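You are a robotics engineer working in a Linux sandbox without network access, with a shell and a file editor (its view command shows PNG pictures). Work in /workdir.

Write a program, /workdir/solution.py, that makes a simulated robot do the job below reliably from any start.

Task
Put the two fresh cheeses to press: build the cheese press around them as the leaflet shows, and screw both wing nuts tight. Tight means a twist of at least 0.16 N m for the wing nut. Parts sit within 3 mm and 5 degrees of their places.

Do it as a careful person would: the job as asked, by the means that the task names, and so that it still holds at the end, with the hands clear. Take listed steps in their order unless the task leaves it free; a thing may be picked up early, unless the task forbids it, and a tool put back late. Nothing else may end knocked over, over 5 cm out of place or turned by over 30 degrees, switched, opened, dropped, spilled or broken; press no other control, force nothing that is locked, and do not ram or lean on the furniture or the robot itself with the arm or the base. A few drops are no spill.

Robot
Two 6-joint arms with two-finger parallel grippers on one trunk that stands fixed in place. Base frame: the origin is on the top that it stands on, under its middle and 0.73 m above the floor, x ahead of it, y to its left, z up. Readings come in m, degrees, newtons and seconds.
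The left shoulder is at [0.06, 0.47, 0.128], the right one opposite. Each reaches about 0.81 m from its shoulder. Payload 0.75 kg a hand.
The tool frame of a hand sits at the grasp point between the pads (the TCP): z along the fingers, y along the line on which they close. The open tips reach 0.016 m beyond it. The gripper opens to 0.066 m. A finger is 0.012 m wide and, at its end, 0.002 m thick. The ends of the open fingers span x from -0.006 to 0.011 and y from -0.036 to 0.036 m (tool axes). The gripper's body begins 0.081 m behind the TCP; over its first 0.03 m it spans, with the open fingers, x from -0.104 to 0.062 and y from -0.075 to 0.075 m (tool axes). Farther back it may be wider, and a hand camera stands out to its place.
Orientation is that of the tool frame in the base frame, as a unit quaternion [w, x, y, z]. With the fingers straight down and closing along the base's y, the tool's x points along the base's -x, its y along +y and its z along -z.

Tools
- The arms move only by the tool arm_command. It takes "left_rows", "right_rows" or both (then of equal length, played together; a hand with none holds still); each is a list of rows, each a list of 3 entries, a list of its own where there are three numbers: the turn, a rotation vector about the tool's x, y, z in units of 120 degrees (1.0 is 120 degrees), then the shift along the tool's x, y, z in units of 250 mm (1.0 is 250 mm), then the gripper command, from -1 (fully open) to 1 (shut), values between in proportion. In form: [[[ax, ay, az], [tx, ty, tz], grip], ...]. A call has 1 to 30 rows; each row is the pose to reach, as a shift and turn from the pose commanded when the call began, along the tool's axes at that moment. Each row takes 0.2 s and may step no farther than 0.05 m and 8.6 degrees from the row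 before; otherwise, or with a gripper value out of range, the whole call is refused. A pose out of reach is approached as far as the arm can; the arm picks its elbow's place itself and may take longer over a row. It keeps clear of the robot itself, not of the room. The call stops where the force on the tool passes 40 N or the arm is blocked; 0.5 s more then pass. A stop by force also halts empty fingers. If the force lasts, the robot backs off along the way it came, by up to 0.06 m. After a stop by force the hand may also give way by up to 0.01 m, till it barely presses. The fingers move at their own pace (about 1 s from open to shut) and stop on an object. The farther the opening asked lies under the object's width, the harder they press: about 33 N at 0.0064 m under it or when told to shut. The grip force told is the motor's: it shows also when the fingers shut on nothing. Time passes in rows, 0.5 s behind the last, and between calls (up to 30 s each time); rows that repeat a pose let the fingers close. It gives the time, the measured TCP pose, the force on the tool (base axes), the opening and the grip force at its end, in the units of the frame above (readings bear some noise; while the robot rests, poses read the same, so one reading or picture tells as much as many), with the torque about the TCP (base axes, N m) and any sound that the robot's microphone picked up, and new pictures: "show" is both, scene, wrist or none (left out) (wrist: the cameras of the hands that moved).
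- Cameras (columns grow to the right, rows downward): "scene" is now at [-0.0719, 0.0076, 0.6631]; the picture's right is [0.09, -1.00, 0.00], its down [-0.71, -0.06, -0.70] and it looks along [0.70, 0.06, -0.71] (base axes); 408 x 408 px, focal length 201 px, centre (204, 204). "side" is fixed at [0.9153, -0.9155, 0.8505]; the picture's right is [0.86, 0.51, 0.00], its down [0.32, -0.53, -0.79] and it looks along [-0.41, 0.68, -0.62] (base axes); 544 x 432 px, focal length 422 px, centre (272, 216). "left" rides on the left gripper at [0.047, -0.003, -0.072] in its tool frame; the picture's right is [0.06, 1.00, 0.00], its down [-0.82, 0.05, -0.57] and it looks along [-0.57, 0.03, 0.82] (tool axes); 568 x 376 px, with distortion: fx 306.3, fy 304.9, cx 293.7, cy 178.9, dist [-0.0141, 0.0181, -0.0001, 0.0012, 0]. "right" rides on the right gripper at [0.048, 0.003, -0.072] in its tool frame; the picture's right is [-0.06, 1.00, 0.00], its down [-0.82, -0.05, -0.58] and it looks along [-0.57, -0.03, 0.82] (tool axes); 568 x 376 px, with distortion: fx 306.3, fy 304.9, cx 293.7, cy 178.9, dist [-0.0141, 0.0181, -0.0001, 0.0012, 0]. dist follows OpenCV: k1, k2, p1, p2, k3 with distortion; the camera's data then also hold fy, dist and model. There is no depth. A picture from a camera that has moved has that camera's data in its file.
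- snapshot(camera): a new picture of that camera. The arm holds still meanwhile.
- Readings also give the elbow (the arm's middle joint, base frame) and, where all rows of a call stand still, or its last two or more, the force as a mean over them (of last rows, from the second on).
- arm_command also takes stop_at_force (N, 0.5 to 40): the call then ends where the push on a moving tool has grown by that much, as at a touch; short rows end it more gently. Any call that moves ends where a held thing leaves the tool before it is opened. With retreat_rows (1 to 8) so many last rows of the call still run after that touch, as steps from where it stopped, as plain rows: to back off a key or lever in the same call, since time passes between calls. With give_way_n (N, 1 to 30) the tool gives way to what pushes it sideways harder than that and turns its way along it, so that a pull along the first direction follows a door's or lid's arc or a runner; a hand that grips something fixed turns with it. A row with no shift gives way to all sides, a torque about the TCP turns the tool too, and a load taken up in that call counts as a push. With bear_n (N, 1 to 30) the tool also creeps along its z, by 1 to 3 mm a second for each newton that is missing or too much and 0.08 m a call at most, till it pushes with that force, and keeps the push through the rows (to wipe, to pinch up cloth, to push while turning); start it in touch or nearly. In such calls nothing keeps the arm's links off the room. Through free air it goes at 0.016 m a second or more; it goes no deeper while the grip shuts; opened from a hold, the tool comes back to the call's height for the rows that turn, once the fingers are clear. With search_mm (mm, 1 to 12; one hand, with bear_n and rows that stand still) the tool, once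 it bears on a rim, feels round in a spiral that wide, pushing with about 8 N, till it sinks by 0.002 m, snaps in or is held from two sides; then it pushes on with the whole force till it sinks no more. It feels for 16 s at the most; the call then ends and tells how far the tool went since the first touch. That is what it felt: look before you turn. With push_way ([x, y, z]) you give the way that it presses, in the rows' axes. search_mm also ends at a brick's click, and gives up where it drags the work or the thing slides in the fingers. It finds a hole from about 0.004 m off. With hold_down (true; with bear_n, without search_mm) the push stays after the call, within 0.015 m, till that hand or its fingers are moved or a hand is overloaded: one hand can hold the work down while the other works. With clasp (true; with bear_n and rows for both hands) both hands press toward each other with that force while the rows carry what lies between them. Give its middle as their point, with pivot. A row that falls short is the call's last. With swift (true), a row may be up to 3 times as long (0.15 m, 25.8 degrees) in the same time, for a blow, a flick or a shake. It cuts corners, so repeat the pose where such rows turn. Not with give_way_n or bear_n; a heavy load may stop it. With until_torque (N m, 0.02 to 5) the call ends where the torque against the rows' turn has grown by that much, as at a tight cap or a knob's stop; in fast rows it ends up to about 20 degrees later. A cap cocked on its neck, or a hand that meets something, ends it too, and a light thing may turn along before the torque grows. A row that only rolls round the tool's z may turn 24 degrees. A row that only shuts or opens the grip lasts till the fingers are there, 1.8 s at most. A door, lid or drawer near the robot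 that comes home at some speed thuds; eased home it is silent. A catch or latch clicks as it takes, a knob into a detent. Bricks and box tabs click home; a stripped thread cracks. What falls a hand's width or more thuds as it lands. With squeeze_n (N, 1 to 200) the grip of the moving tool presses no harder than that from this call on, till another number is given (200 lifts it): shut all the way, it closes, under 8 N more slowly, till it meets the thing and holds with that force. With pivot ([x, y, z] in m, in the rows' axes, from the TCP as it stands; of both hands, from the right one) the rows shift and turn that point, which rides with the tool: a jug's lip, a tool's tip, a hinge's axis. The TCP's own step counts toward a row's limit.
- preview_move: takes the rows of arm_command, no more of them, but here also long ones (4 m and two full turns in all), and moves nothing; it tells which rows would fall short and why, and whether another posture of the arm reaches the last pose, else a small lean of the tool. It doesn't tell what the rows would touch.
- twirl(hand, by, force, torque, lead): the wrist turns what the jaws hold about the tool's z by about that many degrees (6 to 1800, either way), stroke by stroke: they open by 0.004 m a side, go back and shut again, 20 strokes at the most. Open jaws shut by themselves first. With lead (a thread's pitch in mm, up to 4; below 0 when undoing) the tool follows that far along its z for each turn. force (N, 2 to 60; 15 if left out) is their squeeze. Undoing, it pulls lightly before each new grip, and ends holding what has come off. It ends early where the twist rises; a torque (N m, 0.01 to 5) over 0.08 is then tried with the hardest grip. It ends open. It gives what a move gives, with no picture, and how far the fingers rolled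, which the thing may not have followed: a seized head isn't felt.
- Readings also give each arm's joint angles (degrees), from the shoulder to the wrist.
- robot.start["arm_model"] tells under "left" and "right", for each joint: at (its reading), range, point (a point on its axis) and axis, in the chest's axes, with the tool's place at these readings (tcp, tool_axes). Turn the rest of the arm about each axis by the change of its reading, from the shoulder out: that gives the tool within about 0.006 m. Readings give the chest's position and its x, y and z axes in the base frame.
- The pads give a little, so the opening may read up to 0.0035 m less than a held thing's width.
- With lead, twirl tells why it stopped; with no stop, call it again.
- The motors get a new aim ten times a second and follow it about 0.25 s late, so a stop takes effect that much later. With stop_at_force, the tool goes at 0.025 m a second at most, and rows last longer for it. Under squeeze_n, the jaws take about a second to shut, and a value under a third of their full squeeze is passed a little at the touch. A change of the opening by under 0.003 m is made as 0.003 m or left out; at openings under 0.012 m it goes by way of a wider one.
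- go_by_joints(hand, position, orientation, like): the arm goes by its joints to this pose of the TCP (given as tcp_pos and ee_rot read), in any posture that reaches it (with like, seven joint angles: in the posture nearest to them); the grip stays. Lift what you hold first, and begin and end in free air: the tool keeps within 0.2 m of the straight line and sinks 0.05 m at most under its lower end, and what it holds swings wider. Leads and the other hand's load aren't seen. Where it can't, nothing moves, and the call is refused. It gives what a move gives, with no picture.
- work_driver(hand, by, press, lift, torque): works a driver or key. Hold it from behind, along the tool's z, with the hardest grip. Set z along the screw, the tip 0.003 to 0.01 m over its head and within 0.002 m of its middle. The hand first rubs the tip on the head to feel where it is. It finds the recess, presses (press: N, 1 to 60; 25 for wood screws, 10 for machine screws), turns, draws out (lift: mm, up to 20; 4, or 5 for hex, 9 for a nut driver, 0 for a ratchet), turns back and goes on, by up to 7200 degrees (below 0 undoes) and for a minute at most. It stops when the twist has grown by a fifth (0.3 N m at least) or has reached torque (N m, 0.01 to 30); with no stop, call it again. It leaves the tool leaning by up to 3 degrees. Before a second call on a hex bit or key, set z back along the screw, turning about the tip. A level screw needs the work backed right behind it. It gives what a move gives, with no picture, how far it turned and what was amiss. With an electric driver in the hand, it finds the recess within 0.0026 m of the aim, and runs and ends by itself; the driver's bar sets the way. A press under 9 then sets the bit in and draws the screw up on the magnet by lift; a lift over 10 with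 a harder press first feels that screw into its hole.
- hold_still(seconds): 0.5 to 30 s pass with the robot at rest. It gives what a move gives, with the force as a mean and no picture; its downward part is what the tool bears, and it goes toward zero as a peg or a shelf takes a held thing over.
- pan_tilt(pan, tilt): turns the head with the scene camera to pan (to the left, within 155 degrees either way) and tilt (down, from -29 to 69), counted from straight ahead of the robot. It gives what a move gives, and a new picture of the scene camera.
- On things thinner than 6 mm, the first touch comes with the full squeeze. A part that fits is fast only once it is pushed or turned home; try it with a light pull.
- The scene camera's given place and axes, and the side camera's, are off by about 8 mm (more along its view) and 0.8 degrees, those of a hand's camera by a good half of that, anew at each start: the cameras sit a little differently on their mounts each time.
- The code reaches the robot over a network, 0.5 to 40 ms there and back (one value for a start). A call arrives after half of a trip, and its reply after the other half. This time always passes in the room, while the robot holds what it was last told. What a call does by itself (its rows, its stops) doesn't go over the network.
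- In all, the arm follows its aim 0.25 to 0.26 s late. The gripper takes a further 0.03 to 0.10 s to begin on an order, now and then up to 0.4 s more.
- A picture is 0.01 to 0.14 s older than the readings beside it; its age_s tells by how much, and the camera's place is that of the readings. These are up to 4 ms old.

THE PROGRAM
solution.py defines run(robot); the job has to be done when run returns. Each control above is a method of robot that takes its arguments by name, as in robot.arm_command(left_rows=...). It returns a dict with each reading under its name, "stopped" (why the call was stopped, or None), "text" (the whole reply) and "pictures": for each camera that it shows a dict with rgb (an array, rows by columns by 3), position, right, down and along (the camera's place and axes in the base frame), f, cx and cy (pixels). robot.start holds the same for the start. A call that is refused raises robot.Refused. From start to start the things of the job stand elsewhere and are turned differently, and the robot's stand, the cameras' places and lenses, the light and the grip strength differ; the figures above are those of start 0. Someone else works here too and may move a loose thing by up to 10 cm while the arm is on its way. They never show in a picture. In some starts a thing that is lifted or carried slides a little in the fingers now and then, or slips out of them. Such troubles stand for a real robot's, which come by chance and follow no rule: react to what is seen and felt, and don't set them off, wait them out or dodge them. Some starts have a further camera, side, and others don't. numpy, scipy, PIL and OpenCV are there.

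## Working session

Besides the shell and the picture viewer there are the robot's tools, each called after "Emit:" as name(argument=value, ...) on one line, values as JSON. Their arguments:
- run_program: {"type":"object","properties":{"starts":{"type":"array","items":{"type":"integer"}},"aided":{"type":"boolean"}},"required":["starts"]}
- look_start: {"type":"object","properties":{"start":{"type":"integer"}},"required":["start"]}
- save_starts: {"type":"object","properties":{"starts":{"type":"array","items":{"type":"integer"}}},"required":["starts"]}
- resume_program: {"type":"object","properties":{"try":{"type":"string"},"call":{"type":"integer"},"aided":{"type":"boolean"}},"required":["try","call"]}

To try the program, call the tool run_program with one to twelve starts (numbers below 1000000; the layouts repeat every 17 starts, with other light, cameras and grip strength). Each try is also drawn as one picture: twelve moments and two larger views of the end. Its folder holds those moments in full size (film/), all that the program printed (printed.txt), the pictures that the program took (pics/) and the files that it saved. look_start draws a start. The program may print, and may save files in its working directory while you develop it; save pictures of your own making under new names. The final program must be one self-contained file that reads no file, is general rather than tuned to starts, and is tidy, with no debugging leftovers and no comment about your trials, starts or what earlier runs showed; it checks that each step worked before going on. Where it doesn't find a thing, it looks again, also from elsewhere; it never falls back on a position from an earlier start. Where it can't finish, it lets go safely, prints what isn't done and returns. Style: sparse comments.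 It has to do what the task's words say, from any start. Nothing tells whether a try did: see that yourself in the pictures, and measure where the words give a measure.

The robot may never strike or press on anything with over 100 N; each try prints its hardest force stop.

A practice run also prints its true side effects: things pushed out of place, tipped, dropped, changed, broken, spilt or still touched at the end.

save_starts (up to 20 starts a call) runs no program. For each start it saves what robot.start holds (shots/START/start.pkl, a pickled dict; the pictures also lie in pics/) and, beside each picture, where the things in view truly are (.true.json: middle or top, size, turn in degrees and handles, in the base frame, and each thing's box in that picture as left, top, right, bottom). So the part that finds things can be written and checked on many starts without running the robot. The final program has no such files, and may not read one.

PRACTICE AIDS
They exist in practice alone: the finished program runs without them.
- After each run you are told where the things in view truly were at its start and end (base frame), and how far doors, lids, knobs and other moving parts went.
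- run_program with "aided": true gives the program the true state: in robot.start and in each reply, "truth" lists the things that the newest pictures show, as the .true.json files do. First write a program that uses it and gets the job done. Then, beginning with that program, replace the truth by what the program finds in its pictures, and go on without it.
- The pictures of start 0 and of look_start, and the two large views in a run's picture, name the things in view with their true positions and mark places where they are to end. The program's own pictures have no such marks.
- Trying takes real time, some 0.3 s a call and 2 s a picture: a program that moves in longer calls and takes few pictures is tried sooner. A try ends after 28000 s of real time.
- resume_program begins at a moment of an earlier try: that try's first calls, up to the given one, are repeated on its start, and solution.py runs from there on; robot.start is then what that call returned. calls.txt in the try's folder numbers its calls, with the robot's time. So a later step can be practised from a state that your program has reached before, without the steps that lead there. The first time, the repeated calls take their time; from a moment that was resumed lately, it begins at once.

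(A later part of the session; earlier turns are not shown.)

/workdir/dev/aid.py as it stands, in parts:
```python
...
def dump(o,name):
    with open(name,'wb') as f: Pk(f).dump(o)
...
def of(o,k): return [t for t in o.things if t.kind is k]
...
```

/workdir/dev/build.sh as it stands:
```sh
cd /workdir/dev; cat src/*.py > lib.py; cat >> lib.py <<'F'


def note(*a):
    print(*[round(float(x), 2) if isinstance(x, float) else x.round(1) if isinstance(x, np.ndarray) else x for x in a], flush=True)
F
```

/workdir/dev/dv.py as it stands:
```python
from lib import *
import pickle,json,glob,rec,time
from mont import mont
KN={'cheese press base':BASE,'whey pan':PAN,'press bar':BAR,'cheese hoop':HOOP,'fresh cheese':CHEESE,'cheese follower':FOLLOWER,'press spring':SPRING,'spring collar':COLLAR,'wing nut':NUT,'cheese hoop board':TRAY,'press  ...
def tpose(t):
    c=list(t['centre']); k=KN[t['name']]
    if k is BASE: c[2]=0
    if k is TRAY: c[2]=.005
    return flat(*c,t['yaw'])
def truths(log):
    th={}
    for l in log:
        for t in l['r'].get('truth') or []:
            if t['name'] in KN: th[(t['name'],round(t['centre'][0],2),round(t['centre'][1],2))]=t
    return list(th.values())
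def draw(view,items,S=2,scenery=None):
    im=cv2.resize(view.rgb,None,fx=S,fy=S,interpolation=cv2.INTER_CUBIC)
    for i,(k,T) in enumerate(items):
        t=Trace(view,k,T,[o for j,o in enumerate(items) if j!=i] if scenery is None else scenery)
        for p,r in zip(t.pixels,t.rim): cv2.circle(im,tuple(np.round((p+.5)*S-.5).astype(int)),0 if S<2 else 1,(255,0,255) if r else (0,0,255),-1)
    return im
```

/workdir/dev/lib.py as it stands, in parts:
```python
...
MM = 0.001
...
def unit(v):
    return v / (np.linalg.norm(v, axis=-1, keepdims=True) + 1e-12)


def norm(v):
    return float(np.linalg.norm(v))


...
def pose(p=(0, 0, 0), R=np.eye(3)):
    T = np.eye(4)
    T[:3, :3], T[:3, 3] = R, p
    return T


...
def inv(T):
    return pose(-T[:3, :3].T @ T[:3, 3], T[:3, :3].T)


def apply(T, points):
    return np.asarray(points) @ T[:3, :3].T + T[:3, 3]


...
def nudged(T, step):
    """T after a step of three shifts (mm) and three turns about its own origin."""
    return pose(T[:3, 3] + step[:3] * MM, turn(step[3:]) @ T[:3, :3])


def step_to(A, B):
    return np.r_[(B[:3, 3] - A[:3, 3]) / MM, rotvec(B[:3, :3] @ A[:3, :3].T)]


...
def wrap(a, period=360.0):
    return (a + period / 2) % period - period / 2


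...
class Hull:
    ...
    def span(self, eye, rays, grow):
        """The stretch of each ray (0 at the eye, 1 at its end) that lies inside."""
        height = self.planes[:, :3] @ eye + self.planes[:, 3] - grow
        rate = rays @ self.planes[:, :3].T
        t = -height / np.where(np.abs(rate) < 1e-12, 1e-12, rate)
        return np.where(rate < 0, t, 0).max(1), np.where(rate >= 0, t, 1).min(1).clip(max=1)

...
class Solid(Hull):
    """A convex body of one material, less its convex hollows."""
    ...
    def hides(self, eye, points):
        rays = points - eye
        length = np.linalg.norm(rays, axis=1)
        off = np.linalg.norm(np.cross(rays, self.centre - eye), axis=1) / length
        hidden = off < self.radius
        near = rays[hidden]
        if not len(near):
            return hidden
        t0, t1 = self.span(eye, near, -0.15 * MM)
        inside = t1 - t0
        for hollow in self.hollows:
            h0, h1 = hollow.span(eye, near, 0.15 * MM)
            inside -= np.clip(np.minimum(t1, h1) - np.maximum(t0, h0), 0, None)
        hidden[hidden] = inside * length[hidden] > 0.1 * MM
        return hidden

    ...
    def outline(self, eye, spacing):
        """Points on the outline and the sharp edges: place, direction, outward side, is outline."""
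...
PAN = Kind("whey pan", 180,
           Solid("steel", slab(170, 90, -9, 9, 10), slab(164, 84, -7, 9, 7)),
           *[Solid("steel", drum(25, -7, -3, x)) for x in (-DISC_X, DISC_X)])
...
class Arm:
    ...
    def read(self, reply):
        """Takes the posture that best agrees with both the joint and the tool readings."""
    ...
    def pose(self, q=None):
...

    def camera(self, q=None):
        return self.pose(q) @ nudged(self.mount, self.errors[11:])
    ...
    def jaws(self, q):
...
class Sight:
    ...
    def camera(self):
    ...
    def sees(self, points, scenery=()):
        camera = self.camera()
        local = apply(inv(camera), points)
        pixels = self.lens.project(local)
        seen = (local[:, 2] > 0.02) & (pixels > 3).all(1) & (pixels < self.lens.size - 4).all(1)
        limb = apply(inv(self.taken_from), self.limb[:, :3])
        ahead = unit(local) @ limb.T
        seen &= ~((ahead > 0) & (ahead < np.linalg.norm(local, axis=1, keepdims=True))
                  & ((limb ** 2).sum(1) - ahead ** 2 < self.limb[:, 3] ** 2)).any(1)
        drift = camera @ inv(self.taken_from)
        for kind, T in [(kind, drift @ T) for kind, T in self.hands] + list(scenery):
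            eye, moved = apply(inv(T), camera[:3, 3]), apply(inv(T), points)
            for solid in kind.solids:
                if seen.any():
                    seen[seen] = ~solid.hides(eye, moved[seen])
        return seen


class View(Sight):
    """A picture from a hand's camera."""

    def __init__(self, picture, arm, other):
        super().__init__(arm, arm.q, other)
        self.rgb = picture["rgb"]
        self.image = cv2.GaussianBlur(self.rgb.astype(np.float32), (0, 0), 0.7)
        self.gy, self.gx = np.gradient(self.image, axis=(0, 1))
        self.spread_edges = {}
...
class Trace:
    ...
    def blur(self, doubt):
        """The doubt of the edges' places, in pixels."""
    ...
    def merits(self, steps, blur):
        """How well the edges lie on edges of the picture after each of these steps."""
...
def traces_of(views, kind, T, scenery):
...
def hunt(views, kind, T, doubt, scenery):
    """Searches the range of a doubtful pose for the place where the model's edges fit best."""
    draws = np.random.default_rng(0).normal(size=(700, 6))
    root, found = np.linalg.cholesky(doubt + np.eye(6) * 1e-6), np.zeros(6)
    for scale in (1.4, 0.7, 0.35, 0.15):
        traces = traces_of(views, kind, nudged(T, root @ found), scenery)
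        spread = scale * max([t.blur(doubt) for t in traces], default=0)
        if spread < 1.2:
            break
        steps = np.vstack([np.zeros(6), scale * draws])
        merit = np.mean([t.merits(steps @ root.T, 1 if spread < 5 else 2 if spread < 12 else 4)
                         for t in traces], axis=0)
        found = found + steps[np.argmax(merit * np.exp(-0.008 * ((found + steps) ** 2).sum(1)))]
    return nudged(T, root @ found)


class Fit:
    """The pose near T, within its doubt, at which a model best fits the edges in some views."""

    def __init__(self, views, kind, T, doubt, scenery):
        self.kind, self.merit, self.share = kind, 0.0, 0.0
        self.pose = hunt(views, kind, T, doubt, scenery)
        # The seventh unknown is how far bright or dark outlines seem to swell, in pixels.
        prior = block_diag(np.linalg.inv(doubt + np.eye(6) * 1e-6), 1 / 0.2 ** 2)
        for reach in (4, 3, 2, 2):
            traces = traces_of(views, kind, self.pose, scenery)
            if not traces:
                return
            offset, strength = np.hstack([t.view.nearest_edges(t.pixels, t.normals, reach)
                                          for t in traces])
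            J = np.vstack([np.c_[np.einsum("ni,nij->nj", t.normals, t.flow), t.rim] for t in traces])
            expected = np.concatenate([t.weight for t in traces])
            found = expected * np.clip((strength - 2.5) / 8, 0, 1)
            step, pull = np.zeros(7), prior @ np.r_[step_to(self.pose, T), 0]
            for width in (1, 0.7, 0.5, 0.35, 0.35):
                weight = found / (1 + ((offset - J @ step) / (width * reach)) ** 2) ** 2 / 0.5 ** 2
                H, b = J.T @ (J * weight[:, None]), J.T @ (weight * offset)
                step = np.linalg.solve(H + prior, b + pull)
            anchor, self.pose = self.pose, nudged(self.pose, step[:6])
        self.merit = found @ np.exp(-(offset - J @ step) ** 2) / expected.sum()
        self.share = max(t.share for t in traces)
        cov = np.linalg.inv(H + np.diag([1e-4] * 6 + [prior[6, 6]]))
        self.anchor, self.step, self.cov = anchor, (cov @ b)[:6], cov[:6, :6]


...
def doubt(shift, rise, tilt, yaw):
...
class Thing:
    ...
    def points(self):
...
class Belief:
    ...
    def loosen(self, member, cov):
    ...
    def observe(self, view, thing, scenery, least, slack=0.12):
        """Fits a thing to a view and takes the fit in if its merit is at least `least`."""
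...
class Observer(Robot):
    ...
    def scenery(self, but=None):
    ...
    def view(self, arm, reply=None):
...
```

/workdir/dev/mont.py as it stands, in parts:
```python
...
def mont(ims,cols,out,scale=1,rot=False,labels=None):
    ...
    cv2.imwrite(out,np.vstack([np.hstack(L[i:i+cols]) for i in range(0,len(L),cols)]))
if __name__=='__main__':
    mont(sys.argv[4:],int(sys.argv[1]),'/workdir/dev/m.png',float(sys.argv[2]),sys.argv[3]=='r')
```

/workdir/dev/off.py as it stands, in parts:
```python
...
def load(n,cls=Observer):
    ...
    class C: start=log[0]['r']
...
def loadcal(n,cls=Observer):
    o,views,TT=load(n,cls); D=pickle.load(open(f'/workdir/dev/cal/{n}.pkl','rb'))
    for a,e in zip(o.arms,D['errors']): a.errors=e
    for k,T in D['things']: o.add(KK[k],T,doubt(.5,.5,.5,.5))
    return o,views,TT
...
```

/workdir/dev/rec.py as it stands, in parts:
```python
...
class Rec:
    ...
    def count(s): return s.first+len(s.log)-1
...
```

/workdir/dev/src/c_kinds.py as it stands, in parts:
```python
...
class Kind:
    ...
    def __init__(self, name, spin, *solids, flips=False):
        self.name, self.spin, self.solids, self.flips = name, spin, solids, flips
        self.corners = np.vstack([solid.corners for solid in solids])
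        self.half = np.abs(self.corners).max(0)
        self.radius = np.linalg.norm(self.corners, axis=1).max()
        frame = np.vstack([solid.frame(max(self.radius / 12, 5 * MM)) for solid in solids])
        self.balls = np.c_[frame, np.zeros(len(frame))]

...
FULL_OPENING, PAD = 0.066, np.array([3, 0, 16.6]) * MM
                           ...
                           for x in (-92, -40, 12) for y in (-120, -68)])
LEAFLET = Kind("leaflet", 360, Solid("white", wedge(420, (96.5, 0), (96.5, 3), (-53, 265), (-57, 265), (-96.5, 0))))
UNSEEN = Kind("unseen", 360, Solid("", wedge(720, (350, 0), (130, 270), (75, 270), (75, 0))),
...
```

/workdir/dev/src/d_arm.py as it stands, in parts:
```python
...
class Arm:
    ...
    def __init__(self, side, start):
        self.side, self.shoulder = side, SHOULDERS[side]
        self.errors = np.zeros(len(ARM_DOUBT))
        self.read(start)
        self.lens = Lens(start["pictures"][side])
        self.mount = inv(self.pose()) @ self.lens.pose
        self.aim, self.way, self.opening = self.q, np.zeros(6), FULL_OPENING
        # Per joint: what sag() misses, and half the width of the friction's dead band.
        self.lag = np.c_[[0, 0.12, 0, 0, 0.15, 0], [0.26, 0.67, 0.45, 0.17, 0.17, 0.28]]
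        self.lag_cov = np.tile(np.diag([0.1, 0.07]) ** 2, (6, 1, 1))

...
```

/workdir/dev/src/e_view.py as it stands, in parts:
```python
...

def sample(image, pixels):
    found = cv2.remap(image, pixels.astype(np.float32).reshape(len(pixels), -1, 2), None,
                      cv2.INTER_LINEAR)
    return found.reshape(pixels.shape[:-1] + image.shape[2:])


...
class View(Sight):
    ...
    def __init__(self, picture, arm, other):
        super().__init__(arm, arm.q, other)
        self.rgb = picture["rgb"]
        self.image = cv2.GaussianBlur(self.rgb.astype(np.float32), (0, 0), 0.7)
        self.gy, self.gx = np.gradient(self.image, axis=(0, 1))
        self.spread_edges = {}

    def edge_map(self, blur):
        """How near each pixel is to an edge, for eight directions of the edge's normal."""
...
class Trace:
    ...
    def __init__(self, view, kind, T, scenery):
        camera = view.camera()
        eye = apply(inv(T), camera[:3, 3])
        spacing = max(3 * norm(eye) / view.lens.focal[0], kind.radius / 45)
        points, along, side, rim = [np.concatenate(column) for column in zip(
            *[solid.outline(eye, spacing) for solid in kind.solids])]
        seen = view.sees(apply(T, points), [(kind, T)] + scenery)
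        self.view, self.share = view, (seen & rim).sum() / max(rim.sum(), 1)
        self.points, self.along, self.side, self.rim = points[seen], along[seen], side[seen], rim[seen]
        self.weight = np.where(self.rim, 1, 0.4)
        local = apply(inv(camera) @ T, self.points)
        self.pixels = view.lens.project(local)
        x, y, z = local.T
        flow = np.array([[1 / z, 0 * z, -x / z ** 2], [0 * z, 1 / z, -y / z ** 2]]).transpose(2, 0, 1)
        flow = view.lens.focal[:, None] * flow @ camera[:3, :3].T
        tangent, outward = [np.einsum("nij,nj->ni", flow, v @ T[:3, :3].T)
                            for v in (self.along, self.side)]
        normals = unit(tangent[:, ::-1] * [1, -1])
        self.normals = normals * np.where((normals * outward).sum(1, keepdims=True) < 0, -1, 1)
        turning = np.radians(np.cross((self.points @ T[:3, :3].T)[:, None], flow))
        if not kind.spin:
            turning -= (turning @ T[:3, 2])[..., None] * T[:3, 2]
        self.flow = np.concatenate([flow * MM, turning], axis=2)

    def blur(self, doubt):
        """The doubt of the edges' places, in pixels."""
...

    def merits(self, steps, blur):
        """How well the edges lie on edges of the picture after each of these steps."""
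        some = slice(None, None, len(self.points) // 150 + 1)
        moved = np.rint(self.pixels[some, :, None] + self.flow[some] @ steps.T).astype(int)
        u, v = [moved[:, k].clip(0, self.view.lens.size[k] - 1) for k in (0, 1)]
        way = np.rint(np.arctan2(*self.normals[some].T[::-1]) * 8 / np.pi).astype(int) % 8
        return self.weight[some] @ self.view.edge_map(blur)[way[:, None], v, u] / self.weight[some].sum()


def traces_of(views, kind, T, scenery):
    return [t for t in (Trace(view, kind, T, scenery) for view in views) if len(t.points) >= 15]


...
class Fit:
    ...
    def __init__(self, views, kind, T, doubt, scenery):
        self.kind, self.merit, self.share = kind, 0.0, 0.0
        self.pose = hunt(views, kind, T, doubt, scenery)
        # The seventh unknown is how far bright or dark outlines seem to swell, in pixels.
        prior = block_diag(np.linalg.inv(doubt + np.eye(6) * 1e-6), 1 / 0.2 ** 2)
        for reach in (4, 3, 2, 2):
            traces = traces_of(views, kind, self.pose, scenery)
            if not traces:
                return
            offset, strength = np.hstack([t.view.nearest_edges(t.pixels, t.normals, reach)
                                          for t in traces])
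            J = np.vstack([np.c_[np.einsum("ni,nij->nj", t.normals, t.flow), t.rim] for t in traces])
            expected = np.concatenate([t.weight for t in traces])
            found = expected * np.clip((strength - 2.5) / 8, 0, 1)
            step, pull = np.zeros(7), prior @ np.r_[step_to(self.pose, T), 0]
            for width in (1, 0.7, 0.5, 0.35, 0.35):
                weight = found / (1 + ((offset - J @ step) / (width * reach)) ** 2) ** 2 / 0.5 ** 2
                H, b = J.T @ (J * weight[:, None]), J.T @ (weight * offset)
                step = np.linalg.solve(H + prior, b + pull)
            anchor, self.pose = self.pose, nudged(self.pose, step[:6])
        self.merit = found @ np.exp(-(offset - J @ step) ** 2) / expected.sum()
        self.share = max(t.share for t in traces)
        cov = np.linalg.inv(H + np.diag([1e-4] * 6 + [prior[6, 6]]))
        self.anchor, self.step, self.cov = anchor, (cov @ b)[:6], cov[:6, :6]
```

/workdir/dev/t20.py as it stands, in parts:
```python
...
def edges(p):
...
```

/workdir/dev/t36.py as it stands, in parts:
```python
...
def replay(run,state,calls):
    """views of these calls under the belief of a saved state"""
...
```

View /workdir/dev/m.png

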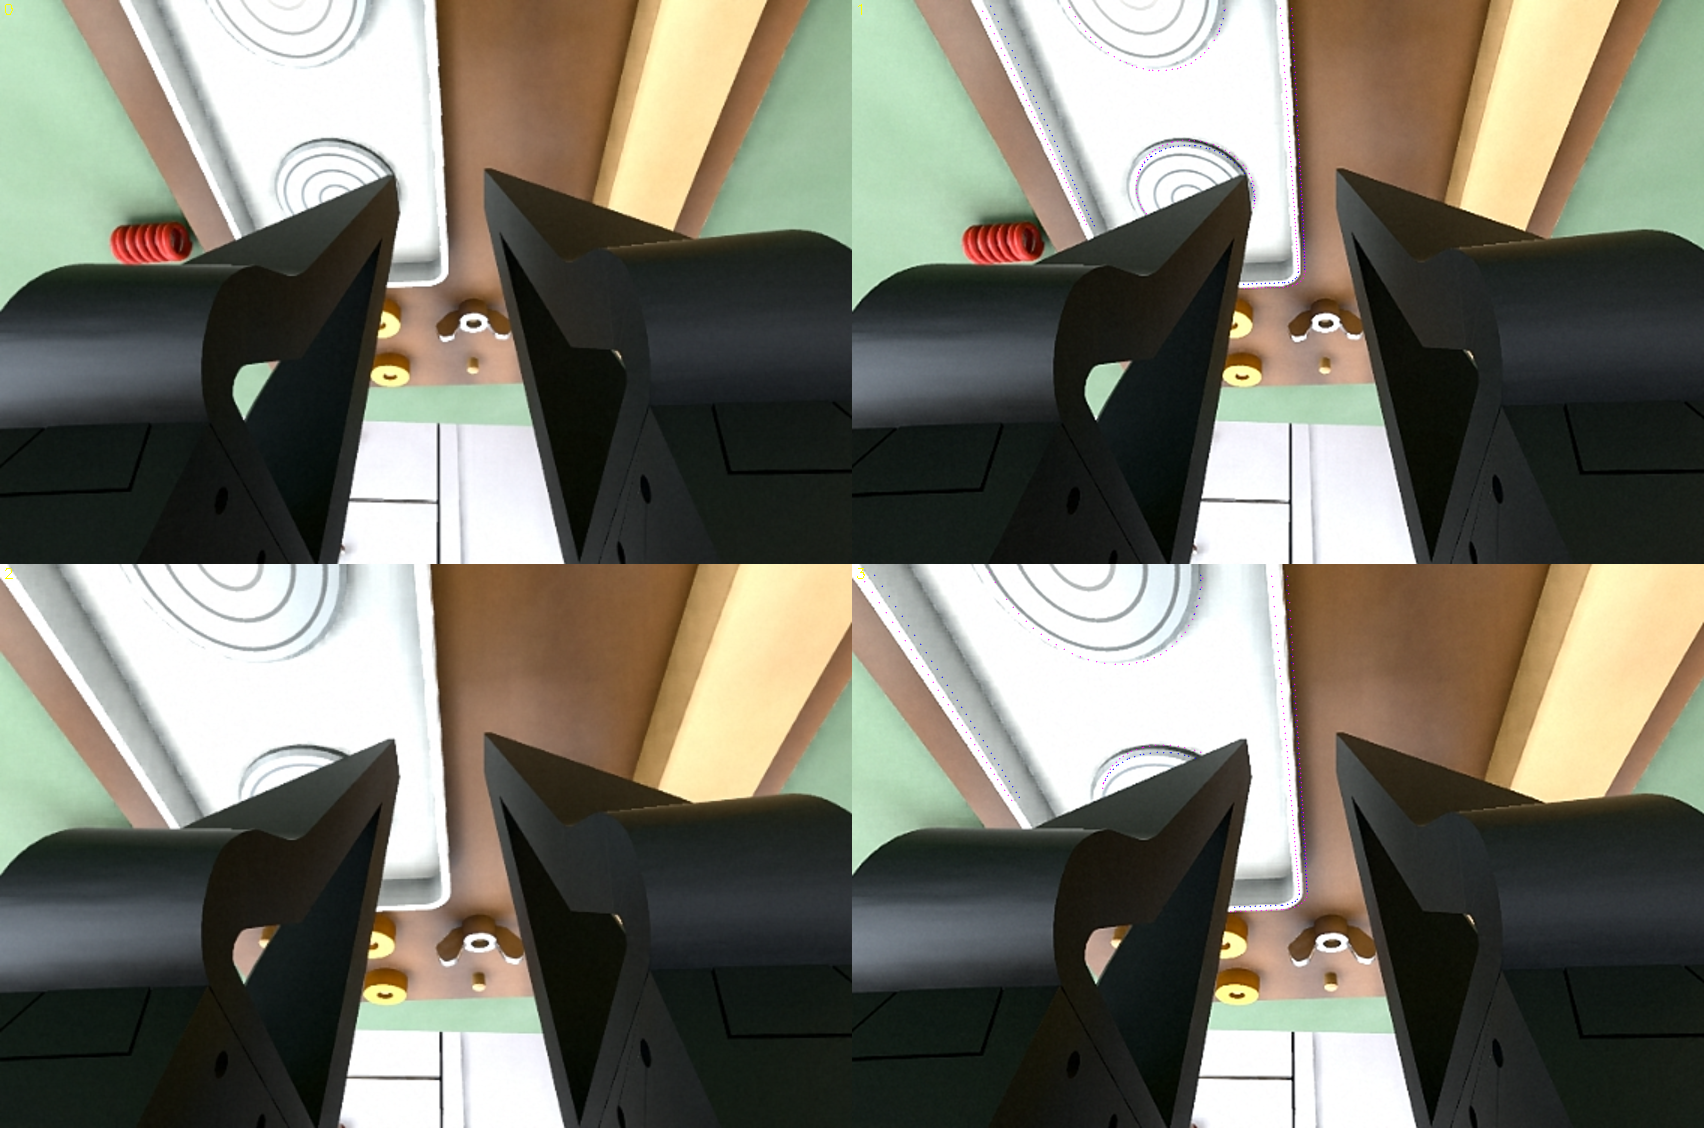

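```bash
cd /workdir/dev; export OMP_NUM_THREADS=1 OPENBLAS_NUM_THREADS=1; cat > t37.py <<'E'
from t36 import *
o,V=replay('027',1,range(21,33)); pan=of(o,PAN)[0]
o.belief.loosen(o.right,np.diag(ARM_DRIFT**2))
for v in V[:2]:
    print('view',v.call,v.q)
    for t in sorted(o.things,key=lambda t:-t.kind.radius):
        if t.kind in (LEAFLET,PEGS,UNSEEN) or v.sees(t.points()).mean()<.12: continue
        f=Fit([v],t.kind,t.pose(),doubt(2,1,.5,1),o.scenery(t)); print('  free',t.kind.name,round(f.merit,2),round(f.share,2),step_to(t.pose(),f.pose), np.sqrt(np.diag(f.cov)) if f.merit else '')
    for t in sorted(o.things,key=lambda t:-t.kind.radius):
        if t.kind in (LEAFLET,PEGS,UNSEEN) or v.sees(t.points()).mean()<.12: continue
        P=v.arm.pose(v.q); T=t.pose(); f=o.belief.observe(v,t,o.scenery(t),LEAST); print('  ',t.kind.name,round(f.merit,2),f.taken,step_to(P,v.arm.pose(v.q)),step_to(T,t.pose()))
E
python3 t37.py
```

```text
view 23 [ 16.99   4.27 110.11  -2.59  55.21  10.9 ]
  free tray 0.98 0.28 [-0.25  1.33 -0.01  0.33  0.12  0.29] [0.89 0.35 0.26 0.24 0.16 0.11]
  free bar 0.99 0.25 [-0.05  0.49 -0.64  0.29 -0.02 -0.05] [99.28 12.02  1.33  0.38  0.82  0.4 ]
  free whey pan 0.83 0.49 [-1.83 -1.8   0.69 -0.44 -0.35 -0.39] [0.09 0.03 0.16 0.17 0.15 0.05]
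  free wing nut 0.73 0.7 [-0.51 -0.26 -0.05  0.09 -0.21 -0.28] [1.82 0.29 1.48 1.07 1.08 1.53]
  free spring 0.67 0.35 [ 0.67  0.03  0.12  0.07  0.01 -0.44] [ 8.73  8.25  9.76 14.57 99.01  3.42]
  free collar 0.9 0.67 [-0.44  0.17 -0.18  0.   -0.05  0.  ] [  5.11   0.22   3.24   1.43   1.52 100.  ]
  free collar 0.9 0.4 [-0.8  -0.07  0.02  0.03 -0.06  0.  ] [  7.06   0.36   5.63   2.3    2.44 100.  ]
   tray 0.96 True [-0.3  -0.64  0.06 -0.06 -0.01 -0.02] [-0.11  0.2   0.04  0.04  0.    0.03]
   bar 0.99 True [ 0.05  0.18  0.07 -0.   -0.   -0.  ] [ 0.17 -0.24 -0.19  0.02 -0.01  0.  ]
   whey pan 0.57 True [ 0.45 -0.26 -0.13  0.05 -0.01  0.03] [-0.65  0.81  0.45 -0.06  0.   -0.34]
   wing nut 0.72 True [ 0.03  0.12 -0.01 -0.    0.    0.01] [ 0.17 -0.63 -0.07  0.   -0.01 -0.46]
   spring 0.56 True [-0.15  0.03 -0.02  0.02  0.01 -0.03] [ 0.57 -0.01  0.21 -0.23 -0.05 -0.71]
   collar 0.9 True [ 0.03  0.03  0.01 -0.   -0.01  0.01] [ 0.01 -0.22 -0.1   0.   -0.    0.  ]
   collar 0.9 True [ 0.03  0.05  0.   -0.   -0.    0.  ] [-0.02 -0.4  -0.1   0.   -0.   -0.  ]
view 24 [ 16.73   9.   112.4   -2.57  47.9   11.22]
  free tray 0.96 0.17 [ 0.32  0.9  -0.12  0.15 -0.11  0.31] [1.98 0.64 0.24 0.32 0.28 0.27]
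  free bar 0.99 0.07 [-0.01  0.12 -0.35 -0.12 -0.07 -0.01] [99.46 54.9  67.27 50.32  6.24  1.03]
  free whey pan 0.71 0.42 [-0.01 -3.08 -0.05 -0.42 -0.44 -0.02] [0.1  0.03 0.15 0.17 0.15 0.05]
  free wing nut 0.79 0.64 [ 0.43  0.24 -0.1   0.02 -0.3   0.05] [1.24 0.22 0.79 0.9  0.93 1.65]
  free collar 0.91 0.7 [ 0.46  0.32 -0.01  0.   -0.14  0.  ] [  4.25   0.23   2.07   1.02   1.03 100.  ]
  free collar 0.88 0.39 [ 0.13  0.14  0.21  0.01 -0.12 -0.  ] [  5.81   0.34   3.59   1.92   1.59 100.  ]
   tray 0.98 True [-0.12 -0.06 -0.03  0.    0.02 -0.  ] [-0.02  0.16 -0.03  0.03 -0.02  0.02]
   bar 0.98 True [-0.03 -0.02  0.02  0.    0.   -0.  ] [ 0.01  0.04 -0.09  0.03 -0.01 -0.  ]
   whey pan 0.48 True [ 0.09 -0.05  0.02  0.01 -0.    0.  ] [-0.11  0.13  0.15 -0.02  0.   -0.09]
   wing nut 0.76 True [-0.   -0.01 -0.02  0.    0.   -0.  ] [ 0.02  0.03  0.05  0.   -0.01  0.13]
   collar 0.91 True [-0.01 -0.01 -0.02  0.    0.   -0.  ] [ 0.01  0.09  0.05  0.   -0.01  0.  ]
   collar 0.88 True [-0.   -0.   -0.03  0.    0.    0.  ] [ 0.03  0.03  0.07  0.   -0.01 -0.  ]
```

```bash
cd /workdir/dev; export OMP_NUM_THREADS=1 OPENBLAS_NUM_THREADS=1; cat > t38.py <<'E'
from off import *
from multiprocessing import Pool
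def labels(v,items,step=3):
    """index of the nearest solid hit by each pixel's ray"""
    H,W=v.rgb.shape[:2]; u,w=np.meshgrid(np.arange(0,W,step),np.arange(0,H,step)); px=np.c_[u.ravel(),w.ravel()]
    d=np.c_[(px-v.lens.centre)/v.lens.focal,np.ones(len(px))]; C=v.camera(); R=d@C[:3,:3].T*1.5
    best=np.where(R[:,2]<0,-C[2,3]/np.minimum(R[:,2],-1e-9),9); P=C[:3,3]+R*best[:,None]
    lab=np.where((P[:,0]>.1)&(P[:,0]<.74)&(np.abs(P[:,1])<.6),'table','out').astype('U20')
    for k,T in items+v.hands+[(PALM,v.arm.pose(v.q))][:0]:
        e=apply(inv(T),C[:3,3]); r=R@T[:3,:3]
        for s in k.solids:
            m=np.flatnonzero(np.linalg.norm(np.cross(unit(r),s.centre-e),axis=1)<s.radius)
            if not len(m): continue
            t0,t1=s.span(e,r[m],0)
            for h in s.hollows:
                h0,h1=h.span(e,r[m],1e-5); t0=np.where((h0<=t0)&(h1>t0),h1,t0)
            hit=(t1>t0)&(t0<best[m]); best[m[hit]]=t0[hit]; lab[m[hit]]=k.name+('/rod' if k is BASE and s.skin=='steel' else '')
    return px,lab.reshape(u.shape)
def green(v):
    c=v.image[::4,::4].reshape(-1,3); g=(c[:,1]>1.08*c[:,0])&(c[:,1]>1.08*c[:,2])&(c[:,1]>40); return np.median(c[g],0),g.mean()
def one(n):
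    o,views,TT=loadcal(n); D=pickle.load(open(f'cal/{n}.pkl','rb')); items=o.scenery()+[(LEAFLET,pose(*D['leaflet']))]; out=[]
    for v in views:
        v.hands=v.arm.jaws(v.q)
        px,lab=labels(v,items); g,share=green(v)
        same=np.ones(lab.shape,bool); same[1:]&=lab[1:]==lab[:-1]; same[:-1]&=lab[1:]==lab[:-1]; same[:,1:]&=lab[:,1:]==lab[:,:-1]; same[:,:-1]&=lab[:,1:]==lab[:,:-1]
        c=v.image[px[:,1],px[:,0]]; lab=lab.ravel(); D_={}
        for l in np.unique(lab):
            i=np.flatnonzero((lab==l)&same.ravel()); D_[str(l)]=c[np.random.default_rng(0).permutation(i)[:150]]
        out.append((n,g,share,D_))
    return out
if __name__=='__main__':
    with Pool(2) as p: A=sum(p.map(one,range(102,119)),[])
    pickle.dump(A,open('colours.pkl','wb'))
    for n in range(102,119):
        G=np.array([a[1] for a in A if a[0]==n]); print(n,np.median(G[:7],0).round(),np.median(G[7:],0).round(),G[:,1].min().round(),G[:,1].max().round(),min(a[2] for a in A if a[0]==n).round(2))
E
time python3 t38.py
cat > t39.py <<'E'
import pickle,numpy as np,cv2
from mont import mont
A=pickle.load(open('colours.pkl','rb')); ims=[];L=[]
for l in sorted({k for a in A for k in a[3]}-{'out'}):
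    H=[]
    for n,g,s,D in A:
        if l in D and len(D[l]):
            c=D[l]/(g/g.mean())*np.array([.92,1.15,.93]); h=cv2.cvtColor(c[None].astype(np.float32),cv2.COLOR_RGB2HSV)[0]; h[:,2]/=g.mean(); h[:,0]=(h[:,0]+60)%360-60; H.append(h)
    H=np.vstack(H); print(f'{l:16}',len(H),*[np.percentile(H[:,k],[2,10,50,90,98]).round(2 if k else 0).tolist() for k in range(3)])
    a=np.histogram2d(H[:,1],H[:,0],[50,75],[[0,1],[-20,130] if l!='hoop' else [130,280]])[0]; b=np.histogram2d(H[:,1],H[:,2],[50,50],[[0,1],[0,2.5]])[0]
    im=np.hstack([a/a.max(),np.ones((50,1)),b/b.max()])**.4; ims.append(cv2.resize(np.dstack([im*255]*3).astype(np.uint8),None,fx=3,fy=3,interpolation=0)); L.append(l)
mont([np.pad(i,((2,2),(2,2),(0,0)),constant_values=120) for i in ims],4,'m.png',labels=L)
E
python3 t39.py
```

```text
102 [170. 193. 162.] [178. 201. 163.] 164.0 224.0 0.25
103 [120. 135. 105.] [132. 158. 129.] 129.0 171.0 0.23
104 [168. 193. 154.] [160. 177. 138.] 166.0 208.0 0.22
105 [122. 148. 123.] [142. 166. 138.] 137.0 196.0 0.23
106 [170. 204. 165.] [173. 209. 176.] 175.0 236.0 0.28
107 [123. 146. 114.] [136. 156. 118.] 140.0 164.0 0.24
108 [130. 149. 112.] [140. 163. 120.] 136.0 184.0 0.23
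109 [126. 149. 121.] [136. 167. 137.] 131.0 181.0 0.25
110 [121. 136. 102.] [129. 150. 117.] 131.0 172.0 0.23
111 [126. 141. 102.] [166. 185. 140.] 125.0 222.0 0.21
112 [197. 227. 191.] [173. 195. 156.] 171.0 240.0 0.23
113 [159. 183. 145.] [172. 198. 157.] 174.0 213.0 0.26
114 [133. 145. 101.] [164. 190. 146.] 78.0 194.0 0.0
115 [151. 167. 123.] [121. 132.  97.] 124.0 176.0 0.17
116 [167. 195. 151.] [nan nan nan] nan nan 0.0
117 [136. 160. 119.] [127. 148. 110.] 137.0 166.0 0.23
118 [142. 160. 117.] [137. 151. 107.] 141.0 175.0 0.19
bar              20636 [nan, nan, nan, nan, nan] [nan, nan, nan, nan, nan] [nan, nan, nan, nan, nan]
cheese           18175 [53.0, 60.0, 81.0, 146.0, 187.0] [0.04, 0.07, 0.11, 0.21, 0.26] [1.06, 1.28, 1.59, 1.86, 2.08]
collar           2453 [nan, nan, nan, nan, nan] [nan, nan, nan, nan, nan] [nan, nan, nan, nan, nan]
follower         17355 [34.0, 35.0, 37.0, 46.0, 63.0] [0.21, 0.28, 0.39, 0.5, 0.59] [1.0, 1.17, 1.41, 1.66, 1.83]
hoop             18335 [191.0, 202.0, 206.0, 208.0, 212.0] [0.33, 0.42, 0.49, 0.71, 0.86] [0.48, 0.77, 1.31, 1.67, 2.04]
jaw              35700 [nan, nan, nan, nan, nan] [nan, nan, nan, nan, nan] [nan, nan, nan, nan, nan]
leaflet          21685 [37.0, 40.0, 138.0, 189.0, 208.0] [0.04, 0.05, 0.08, 0.4, 0.48] [0.84, 1.07, 1.47, 1.78, 1.96]
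press base       26852 [nan, nan, nan, nan, nan] [nan, nan, nan, nan, nan] [nan, nan, nan, nan, nan]
press base/rod   4737 [nan, nan, nan, nan, nan] [nan, nan, nan, nan, nan] [nan, nan, nan, nan, nan]
spring           3471 [nan, nan, nan, nan, nan] [nan, nan, nan, nan, nan] [nan, nan, nan, nan, nan]
table            35700 [nan, nan, nan, nan, nan] [nan, nan, nan, nan, nan] [nan, nan, nan, nan, nan]
tray             35700 [nan, nan, nan, nan, nan] [nan, nan, nan, nan, nan] [nan, nan, nan, nan, nan]
whey pan         18666 [nan, nan, nan, nan, nan] [nan, nan, nan, nan, nan] [nan, nan, nan, nan, nan]
wing nut         2577 [nan, nan, nan, nan, nan] [nan, nan, nan, nan, nan] [nan, nan, nan, nan, nan]
numpy/_core/fromnumeric.py:3860: RuntimeWarning: Mean of empty slice.
  return _methods._mean(a, axis=axis, dtype=dtype,
numpy/_core/_methods.py:136: RuntimeWarning: invalid value encountered in divide
  ret = um.true_divide(

real	0m7.426s
user	0m12.809s
sys	0m0.768s
```

View /workdir/dev/m.png

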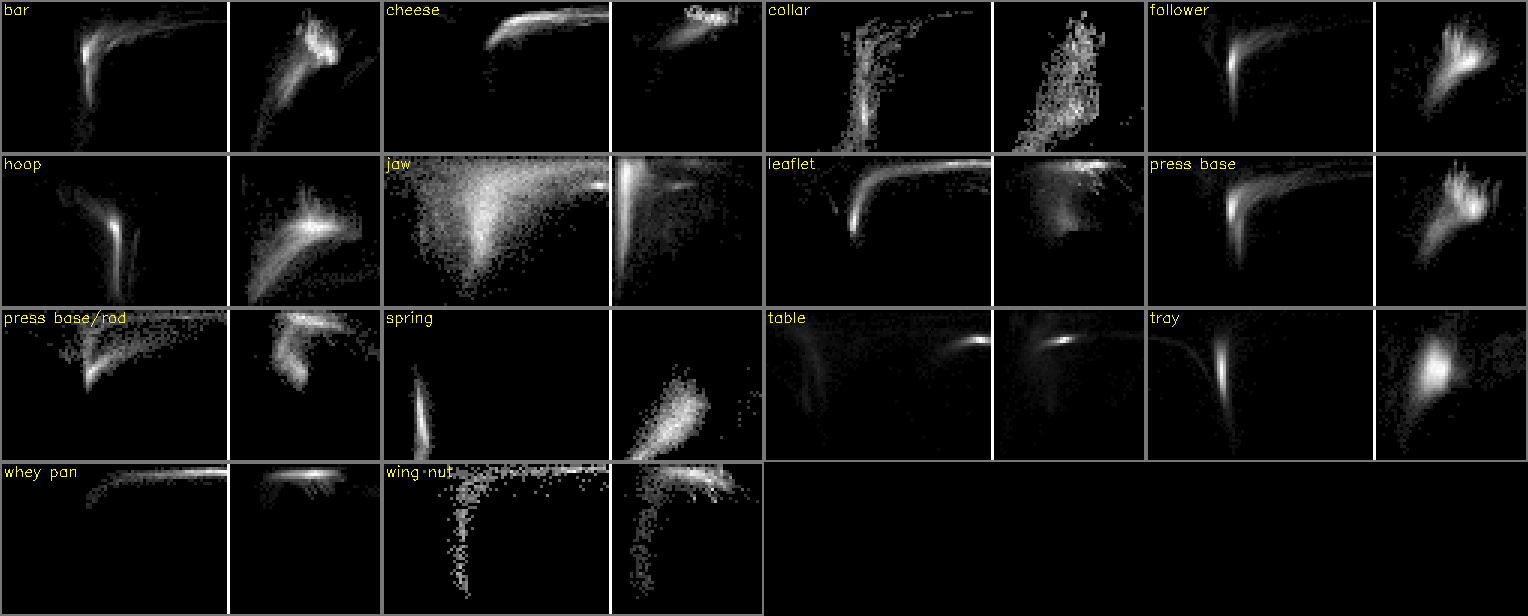

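```bash
cd /workdir/dev; export OMP_NUM_THREADS=1 OPENBLAS_NUM_THREADS=1; cat > t40.py <<'E'
from off import *
from multiprocessing import Pool
import lib,sys
def one(n):
    o,views,TT=loadcal(n); rng=np.random.default_rng(n); res={}
    for t in o.things:
        sc=o.scenery(t); vs=sorted(views,key=lambda v:-v.sees(t.points(),sc).mean()/norm(v.camera()[:3,3]-t.pose()[:3,3]))[:3]
        ref=max([Fit(vs,t.kind,nudged(t.pose(),np.r_[dx,dy,0,0,0,0]),doubt(1,.5,.5,.5),sc) for dx,dy in ((0,0),(3,0),(-3,0),(0,3),(0,-3))[:5 if t.kind is PAN else 1]],key=lambda f:f.merit)
        big=t.kind.radius>.05; D=doubt(6,2,2,5) if big else doubt(5,2,10,12)
        for k in range(3):
            T=nudged(ref.pose,rng.normal(size=6)*np.sqrt(np.diag(D)))
            for name,V in (('1',vs[k:k+1]),('3',vs)):
                r=Fit(V,t.kind,ref.pose,doubt(.3,.3,.3,.3),sc).merit; t0=time.time(); f=Fit(V,t.kind,T,D,sc)
                res.setdefault((t.kind.name,name),[]).append((f.merit>r-.04,time.time()-t0))
    return res
if __name__=='__main__':
    with Pool(2) as p: R=p.map(one,range(102,119,2))
    for nm in '13': print(nm,' '.join(f'{k[0][-6:]} {np.mean([x[0] for r in R for x in r.get(k,[])]):.2f}' for k in sorted(R[0]) if k[1]==nm),'t %.3f'%np.mean([x[1] for r in R for k in r if k[1]==nm for x in r[k]]))
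E
time python3 t40.py
python3 - <<'E'
s=open('/workdir/dev/src/e_view.py').read()
a=s.index('    draws = np.random.default_rng(0).normal(size=(700, 6))'); b=s.index('class Fit')
s=s[:a]+'''    draws = np.random.default_rng(0)
    root, best = np.linalg.cholesky(doubt + np.eye(6) * 1e-6), np.zeros((1, 6))
    for scale in (1.3, 0.7, 0.4, 0.22, 0.12):
        traces = traces_of(views, kind, nudged(T, root @ best[0]), scenery)
        spread = scale * max([t.blur(doubt) for t in traces], default=0)
        if spread < 0.8:
            break
        tries = np.vstack([best, np.repeat(best, 900 // len(best), 0) + scale * draws.normal(size=(900, 6))])
        merit = np.mean([t.merits((tries - best[0]) @ root.T, 1 if spread < 5 else 2 if spread < 12 else 4)
                         for t in traces], axis=0)
        best = tries[np.argsort(-merit * np.exp(-0.008 * (tries ** 2).sum(1)))[:12]]
    return nudged(T, root @ best[0])


'''+s[b:]
a=s.index('        drift = camera @ inv'); b=s.index('class View')
s=s[:a]+'''        drift = camera @ inv(self.taken_from)
        things = [(kind, drift @ T) for kind, T in self.hands] + list(scenery)
        rays = unit(points[seen] - camera[:3, 3])
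        for kind, T in things:
            centre = T[:3, 3] - camera[:3, 3]
            if (centre @ centre - (rays @ centre) ** 2).min(initial=np.inf) < kind.radius ** 2:
                eye, moved = apply(inv(T), camera[:3, 3]), apply(inv(T), points)
                for solid in kind.solids:
                    seen[seen] = ~solid.hides(eye, moved[seen])
        return seen


'''+s[b:]
open('/workdir/dev/src/e_view.py','w').write(s)
s=open('/workdir/dev/src/b_shapes.py').read()
s=s.replace('''        length = np.linalg.norm(rays, axis=1)
        off = np.linalg.norm(np.cross(rays, self.centre - eye), axis=1) / length
        hidden = off < self.radius
''','''        length, centre = np.linalg.norm(rays, axis=1), self.centre - eye
        hidden = centre @ centre - (rays @ centre / length) ** 2 < self.radius ** 2
''')
open('/workdir/dev/src/b_shapes.py','w').write(s)
E
bash build.sh; time python3 t40.py
```

```text
1 bar 1.00 cheese 0.91 collar 0.91 llower 0.96 hoop 0.83 s base 1.00 spring 0.78 tray 0.94 ey pan 0.74 ng nut 0.93 t 0.025
3 bar 1.00 cheese 0.98 collar 0.96 llower 1.00 hoop 1.00 s base 1.00 spring 0.96 tray 0.96 ey pan 0.93 ng nut 0.93 t 0.073
1 bar 1.00 cheese 0.93 collar 0.85 llower 1.00 hoop 0.91 s base 1.00 spring 0.72 tray 0.96 ey pan 0.81 ng nut 0.91 t 0.019
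3 bar 1.00 cheese 0.98 collar 0.96 llower 1.00 hoop 1.00 s base 1.00 spring 1.00 tray 0.98 ey pan 0.93 ng nut 0.96 t 0.053
real	0m48.254s
user	1m24.980s
sys	0m1.531s

real	0m32.368s
user	0m57.353s
sys	0m1.340s
```

```bash
cd /workdir/dev; export OMP_NUM_THREADS=1 OPENBLAS_NUM_THREADS=1; python3 - <<'E'
s=open('t38.py').read()
s=s.replace("g=(c[:,1]>1.08*c[:,0])&(c[:,1]>1.08*c[:,2])&(c[:,1]>40)","g=(c[:,1]>c[:,0])&(c[:,1]>c[:,2])&(c[:,1]>.56*(c[:,0]+c[:,2]))&(c[:,1]>60)")
open('t38.py','w').write(s)
E
python3 t38.py | tail -5; python3 - <<'E'
import pickle,numpy as np
A=pickle.load(open('colours.pkl','rb'))
R=[]
for n,g,s,D in A:
    c=D.get('whey pan',np.zeros((0,3))); c=c[(c.max(1)<240)&(c.min(1)>100)]
    if len(c)>20: m=np.median(c,0); r=g/m; R.append(r/r.mean())
print(np.percentile(R,[5,50,95],axis=0).round(3))
E
sed -i 's/\[.92,1.15,.93\]/[.97,1.115,.915]/' t39.py; python3 t39.py
```

```text
114 [153. 162. 118.] [164. 191. 146.] 152.0 194.0 0.19
115 [150. 166. 122.] [120. 132.  97.] 123.0 175.0 0.22
116 [167. 194. 150.] [210. 219. 159.] 180.0 235.0 0.21
117 [136. 160. 119.] [127. 148. 110.] 136.0 166.0 0.23
118 [142. 159. 116.] [137. 151. 107.] 141.0 174.0 0.25
[[0.939 1.103 0.907]
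 [0.957 1.115 0.927]
 [0.977 1.127 0.95 ]]
bar              20636 [26.0, 27.0, 30.0, 41.0, 62.0] [0.16, 0.26, 0.37, 0.54, 0.66] [0.88, 1.08, 1.5, 1.77, 1.85]
cheese           18175 [-18.0, 33.0, 41.0, 70.0, 154.0] [0.02, 0.05, 0.13, 0.25, 0.31] [1.11, 1.27, 1.6, 1.89, 2.02]
collar           2453 [28.0, 33.0, 39.0, 46.0, 52.0] [0.18, 0.3, 0.65, 0.87, 0.97] [0.56, 0.84, 1.38, 1.69, 1.81]
follower         17355 [27.0, 28.0, 30.0, 35.0, 45.0] [0.25, 0.32, 0.43, 0.53, 0.62] [1.05, 1.22, 1.48, 1.73, 1.86]
hoop             18335 [195.0, 205.0, 209.0, 211.0, 213.0] [0.29, 0.38, 0.46, 0.68, 0.85] [0.46, 0.74, 1.28, 1.61, 1.85]
jaw              35700 [-29.0, 12.0, 41.0, 222.0, 266.0] [0.02, 0.05, 0.2, 0.53, 0.68] [0.09, 0.15, 0.25, 0.58, 1.31]
leaflet          21685 [-29.0, 9.0, 32.0, 215.0, 265.0] [0.01, 0.02, 0.06, 0.44, 0.52] [0.86, 1.11, 1.46, 1.76, 1.89]
press base       26852 [25.0, 26.0, 29.0, 40.0, 54.0] [0.16, 0.25, 0.37, 0.49, 0.6] [0.94, 1.15, 1.54, 1.8, 1.9]
press base/rod   4737 [-46.0, -6.0, 34.0, 254.0, 284.0] [0.02, 0.03, 0.12, 0.45, 0.5] [0.82, 0.93, 1.2, 1.56, 1.78]
spring           3471 [1.0, 2.0, 4.0, 7.0, 9.0] [0.55, 0.64, 0.78, 0.92, 0.98] [0.46, 0.67, 1.08, 1.38, 1.54]
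table            35700 [1.0, 89.0, 103.0, 109.0, 116.0] [0.13, 0.16, 0.18, 0.21, 0.42] [0.66, 0.9, 1.11, 1.21, 1.28]
tray             35700 [19.0, 21.0, 24.0, 26.0, 28.0] [0.28, 0.34, 0.44, 0.54, 0.61] [0.69, 0.84, 1.04, 1.22, 1.31]
whey pan         18666 [-38.0, -0.0, 39.0, 233.0, 279.0] [0.01, 0.01, 0.03, 0.08, 0.13] [0.79, 0.99, 1.34, 1.59, 1.74]
wing nut         2577 [-53.0, -23.0, 85.0, 268.0, 292.0] [0.01, 0.02, 0.05, 0.2, 0.67] [0.5, 0.78, 1.38, 1.78, 1.91]
```

```bash
cd /workdir/dev; export OMP_NUM_THREADS=1 OPENBLAS_NUM_THREADS=1; python3 - <<'E'
def sub(f,a,b):
    s=open('/workdir/dev/src/'+f).read(); assert s.count(a)==1,(f,a,s.count(a)); open('/workdir/dev/src/'+f,'w').write(s.replace(a,b))
sub('e_view.py','''def sample(''','''# The table's colour under white light; the ranges of hue, saturation and brightness (the table's is 1).
TABLE_GREEN = np.float32([0.858, 1, 0.831])
SKINS = {"dark wood": ((12, 35), (0.2, 0.8), (0.33, 0.9)), "wood": ((24, 68), (0.14, 0.75), (0.82, 9)),
         "cream": ((25, 80), (-1, 0.33), (1.02, 9)), "steel": ((-180, 180), (-1, 0.115), (0.6, 9)),
         "blue": ((185, 230), (0.22, 2), (0.2, 9)), "red": ((-15, 13), (0.5, 2), (0.05, 9)),
         "brass": ((31, 66), (0.2, 2), (0.35, 9))}


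def within(values, limits, soft):
    return np.clip(np.minimum(values - limits[0], limits[1] - values) / soft + 0.5, 0, 1)


def sample(''')
sub('e_view.py','''        self.spread_edges = {}

''','''        self.spread_edges, self.skins = {}, {}
        colours = self.image[::4, ::4].reshape(-1, 3)
        red, green, blue = colours.T
        table = (green > np.max([red, blue, 0.56 * (red + blue)], axis=0)) & (green > 70)
        if table.mean() > 0.04:
            arm.table_colour = np.median(colours[table], axis=0)
        self.white = arm.table_colour / TABLE_GREEN

    def skin_map(self, skin, blur):
        """How much each pixel looks like a material."""
        if (skin, blur) not in self.skins:
            if blur:
                found = cv2.GaussianBlur(self.skin_map(skin, 0), (0, 0), blur * 0.7)
            else:
                colours, (hues, saturations, brightnesses) = self.image / self.white, SKINS[skin]
                hue, saturation, _ = cv2.split(cv2.cvtColor(colours, cv2.COLOR_RGB2HSV))
                middle = sum(hues) / 2
                found = (within(wrap(hue - middle) + middle, hues, 2 + 1 / (saturation + 0.001))
                         * within(saturation, saturations, 0.05) * within(colours[..., 1], brightnesses, 0.15))
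            self.skins[skin, blur] = found
        return self.skins[skin, blur]

''')
sub('e_view.py','"steel": ((-180, 180)','"steel": ((-999, 999)')
sub('d_arm.py','''        self.aim, self.way, self.opening = self.q, np.zeros(6), FULL_OPENING
''','''        self.aim, self.way, self.opening = self.q, np.zeros(6), FULL_OPENING
        self.table_colour = np.float32([150, 175, 145])
''')
sub('c_kinds.py','''Solid("white", wedge''','''Solid("steel", wedge''')
sub('c_kinds.py','''        self.corners = np.vstack([solid.corners for solid in solids])
''','''        self.skin, self.corners = solids[0].skin, np.vstack([solid.corners for solid in solids])
''')
sub('e_view.py','''        points, along, side, rim = [np.concatenate(column) for column in zip(
            *[solid.outline(eye, spacing) for solid in kind.solids])]
''','''        outlines = [solid.outline(eye, spacing) for solid in kind.solids]
        points, along, side, rim = [np.concatenate(column) for column in zip(*outlines)]
        tinted = np.concatenate([o[3] & (solid.skin == kind.skin) for o, solid in zip(outlines, kind.solids)])
''')
sub('e_view.py','''        self.weight = np.where(self.rim, 1, 0.4)
''','''        self.weight, self.tinted, self.skin = np.where(self.rim, 1, 0.4), tinted[seen], kind.skin
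''')
s=open('src/e_view.py').read()
a=s.index('    def merits('); b=s.index('def traces_of')
s=s[:a]+'''    def moved(self, steps, out=0):
        """Rows and columns of some of the points after each step, `out` pixels outside the edges."""
        pixels = (self.pixels + out * self.normals)[self.some, :, None] + self.flow[self.some] @ steps.T
        return tuple(np.rint(pixels[:, k]).astype(int).clip(0, self.view.lens.size[k] - 1) for k in (1, 0))

    def merits(self, steps, blur):
        """How well the edges lie on edges of the picture after each of these steps."""
        way = np.rint(np.arctan2(*self.normals[self.some].T[::-1]) * 8 / np.pi).astype(int) % 8
        weight = self.weight[self.some]
        return weight @ self.view.edge_map(blur)[(way[:, None], *self.moved(steps))] / weight.sum()

    def contrasts(self, steps, blur):
        """How much more the picture has the part's colour inside its outline than outside."""
        skin, tinted = self.view.skin_map(self.skin, blur), self.tinted[self.some]
        return tinted @ (skin[self.moved(steps, -1 - blur)] - skin[self.moved(steps, 1 + blur)]) / (tinted.sum() + 1)


'''+s[b:]
s=s.replace('''        self.flow = np.concatenate([flow * MM, turning], axis=2)
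''','''        self.flow = np.concatenate([flow * MM, turning], axis=2)
        self.some = slice(None, None, len(self.points) // 120 + 1)
''')
s=s.replace('''        merit = np.mean([t.merits((tries - best[0]) @ root.T, 1 if spread < 5 else 2 if spread < 12 else 4)
                         for t in traces], axis=0)
        best = tries[np.argsort(-merit * np.exp(-0.008 * (tries ** 2).sum(1)))[:12]]
''','''        steps, blur = (tries - best[0]) @ root.T, 1 if spread < 5 else 2 if spread < 12 else 4
        merit = np.mean([t.merits(steps, blur) + 0.3 * t.contrasts(steps, blur) for t in traces], axis=0)
        best = tries[np.argsort(0.005 * (tries ** 2).sum(1) - merit)[:12]]
''')
s=s.replace('''        self.kind, self.merit, self.share = kind, 0.0, 0.0
''','''        self.kind, self.merit, self.contrast, self.share = kind, 0.0, 0.0, 0.0
''').replace('''        self.share = max(t.share for t in traces)
''','''        self.contrast = np.mean([t.contrasts(step[None, :6], 1) for t in traces])
        self.share = max(t.share for t in traces)
''')
open('src/e_view.py','w').write(s)
E
bash build.sh; sed -i 's/append((f.merit>r-.04,time.time()-t0))/append((f.merit>r-.04,time.time()-t0,ref.merit,ref.contrast))/' t40.py; cat >> t40.py <<'E'
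    for k in sorted(R[0]):
        if k[1]=='3': x=np.array([x[2:] for r in R for x in r.get(k,[])]); print(k[0],np.percentile(x,[0,10,50,90],axis=0).T.round(2).tolist())
E
time python3 t40.py
```

```text
1 bar 1.00 cheese 0.94 collar 0.80 llower 0.98 hoop 0.91 s base 1.00 spring 0.76 tray 0.81 ey pan 0.81 ng nut 0.91 t 0.023
3 bar 1.00 cheese 1.00 collar 0.98 llower 0.98 hoop 1.00 s base 1.00 spring 0.98 tray 0.94 ey pan 0.96 ng nut 0.96 t 0.066
bar [[0.72, 0.75, 0.86, 0.93], [0.38, 0.55, 0.8, 0.88]]
cheese [[0.76, 0.84, 0.89, 0.92], [0.31, 0.44, 0.71, 0.88]]
collar [[0.67, 0.72, 0.82, 0.86], [0.43, 0.45, 0.66, 0.79]]
follower [[0.56, 0.57, 0.61, 0.67], [0.35, 0.42, 0.49, 0.55]]
hoop [[0.68, 0.76, 0.87, 0.91], [0.31, 0.49, 0.76, 0.85]]
press base [[0.6, 0.65, 0.71, 0.76], [0.34, 0.39, 0.52, 0.58]]
spring [[0.63, 0.64, 0.76, 0.83], [0.42, 0.47, 0.77, 0.84]]
tray [[0.65, 0.67, 0.79, 0.85], [0.66, 0.67, 0.76, 0.87]]
whey pan [[0.63, 0.64, 0.7, 0.8], [0.13, 0.26, 0.44, 0.48]]
wing nut [[0.5, 0.53, 0.65, 0.7], [0.17, 0.28, 0.62, 0.82]]
real	0m38.133s
user	1m7.144s
sys	0m1.459s
```

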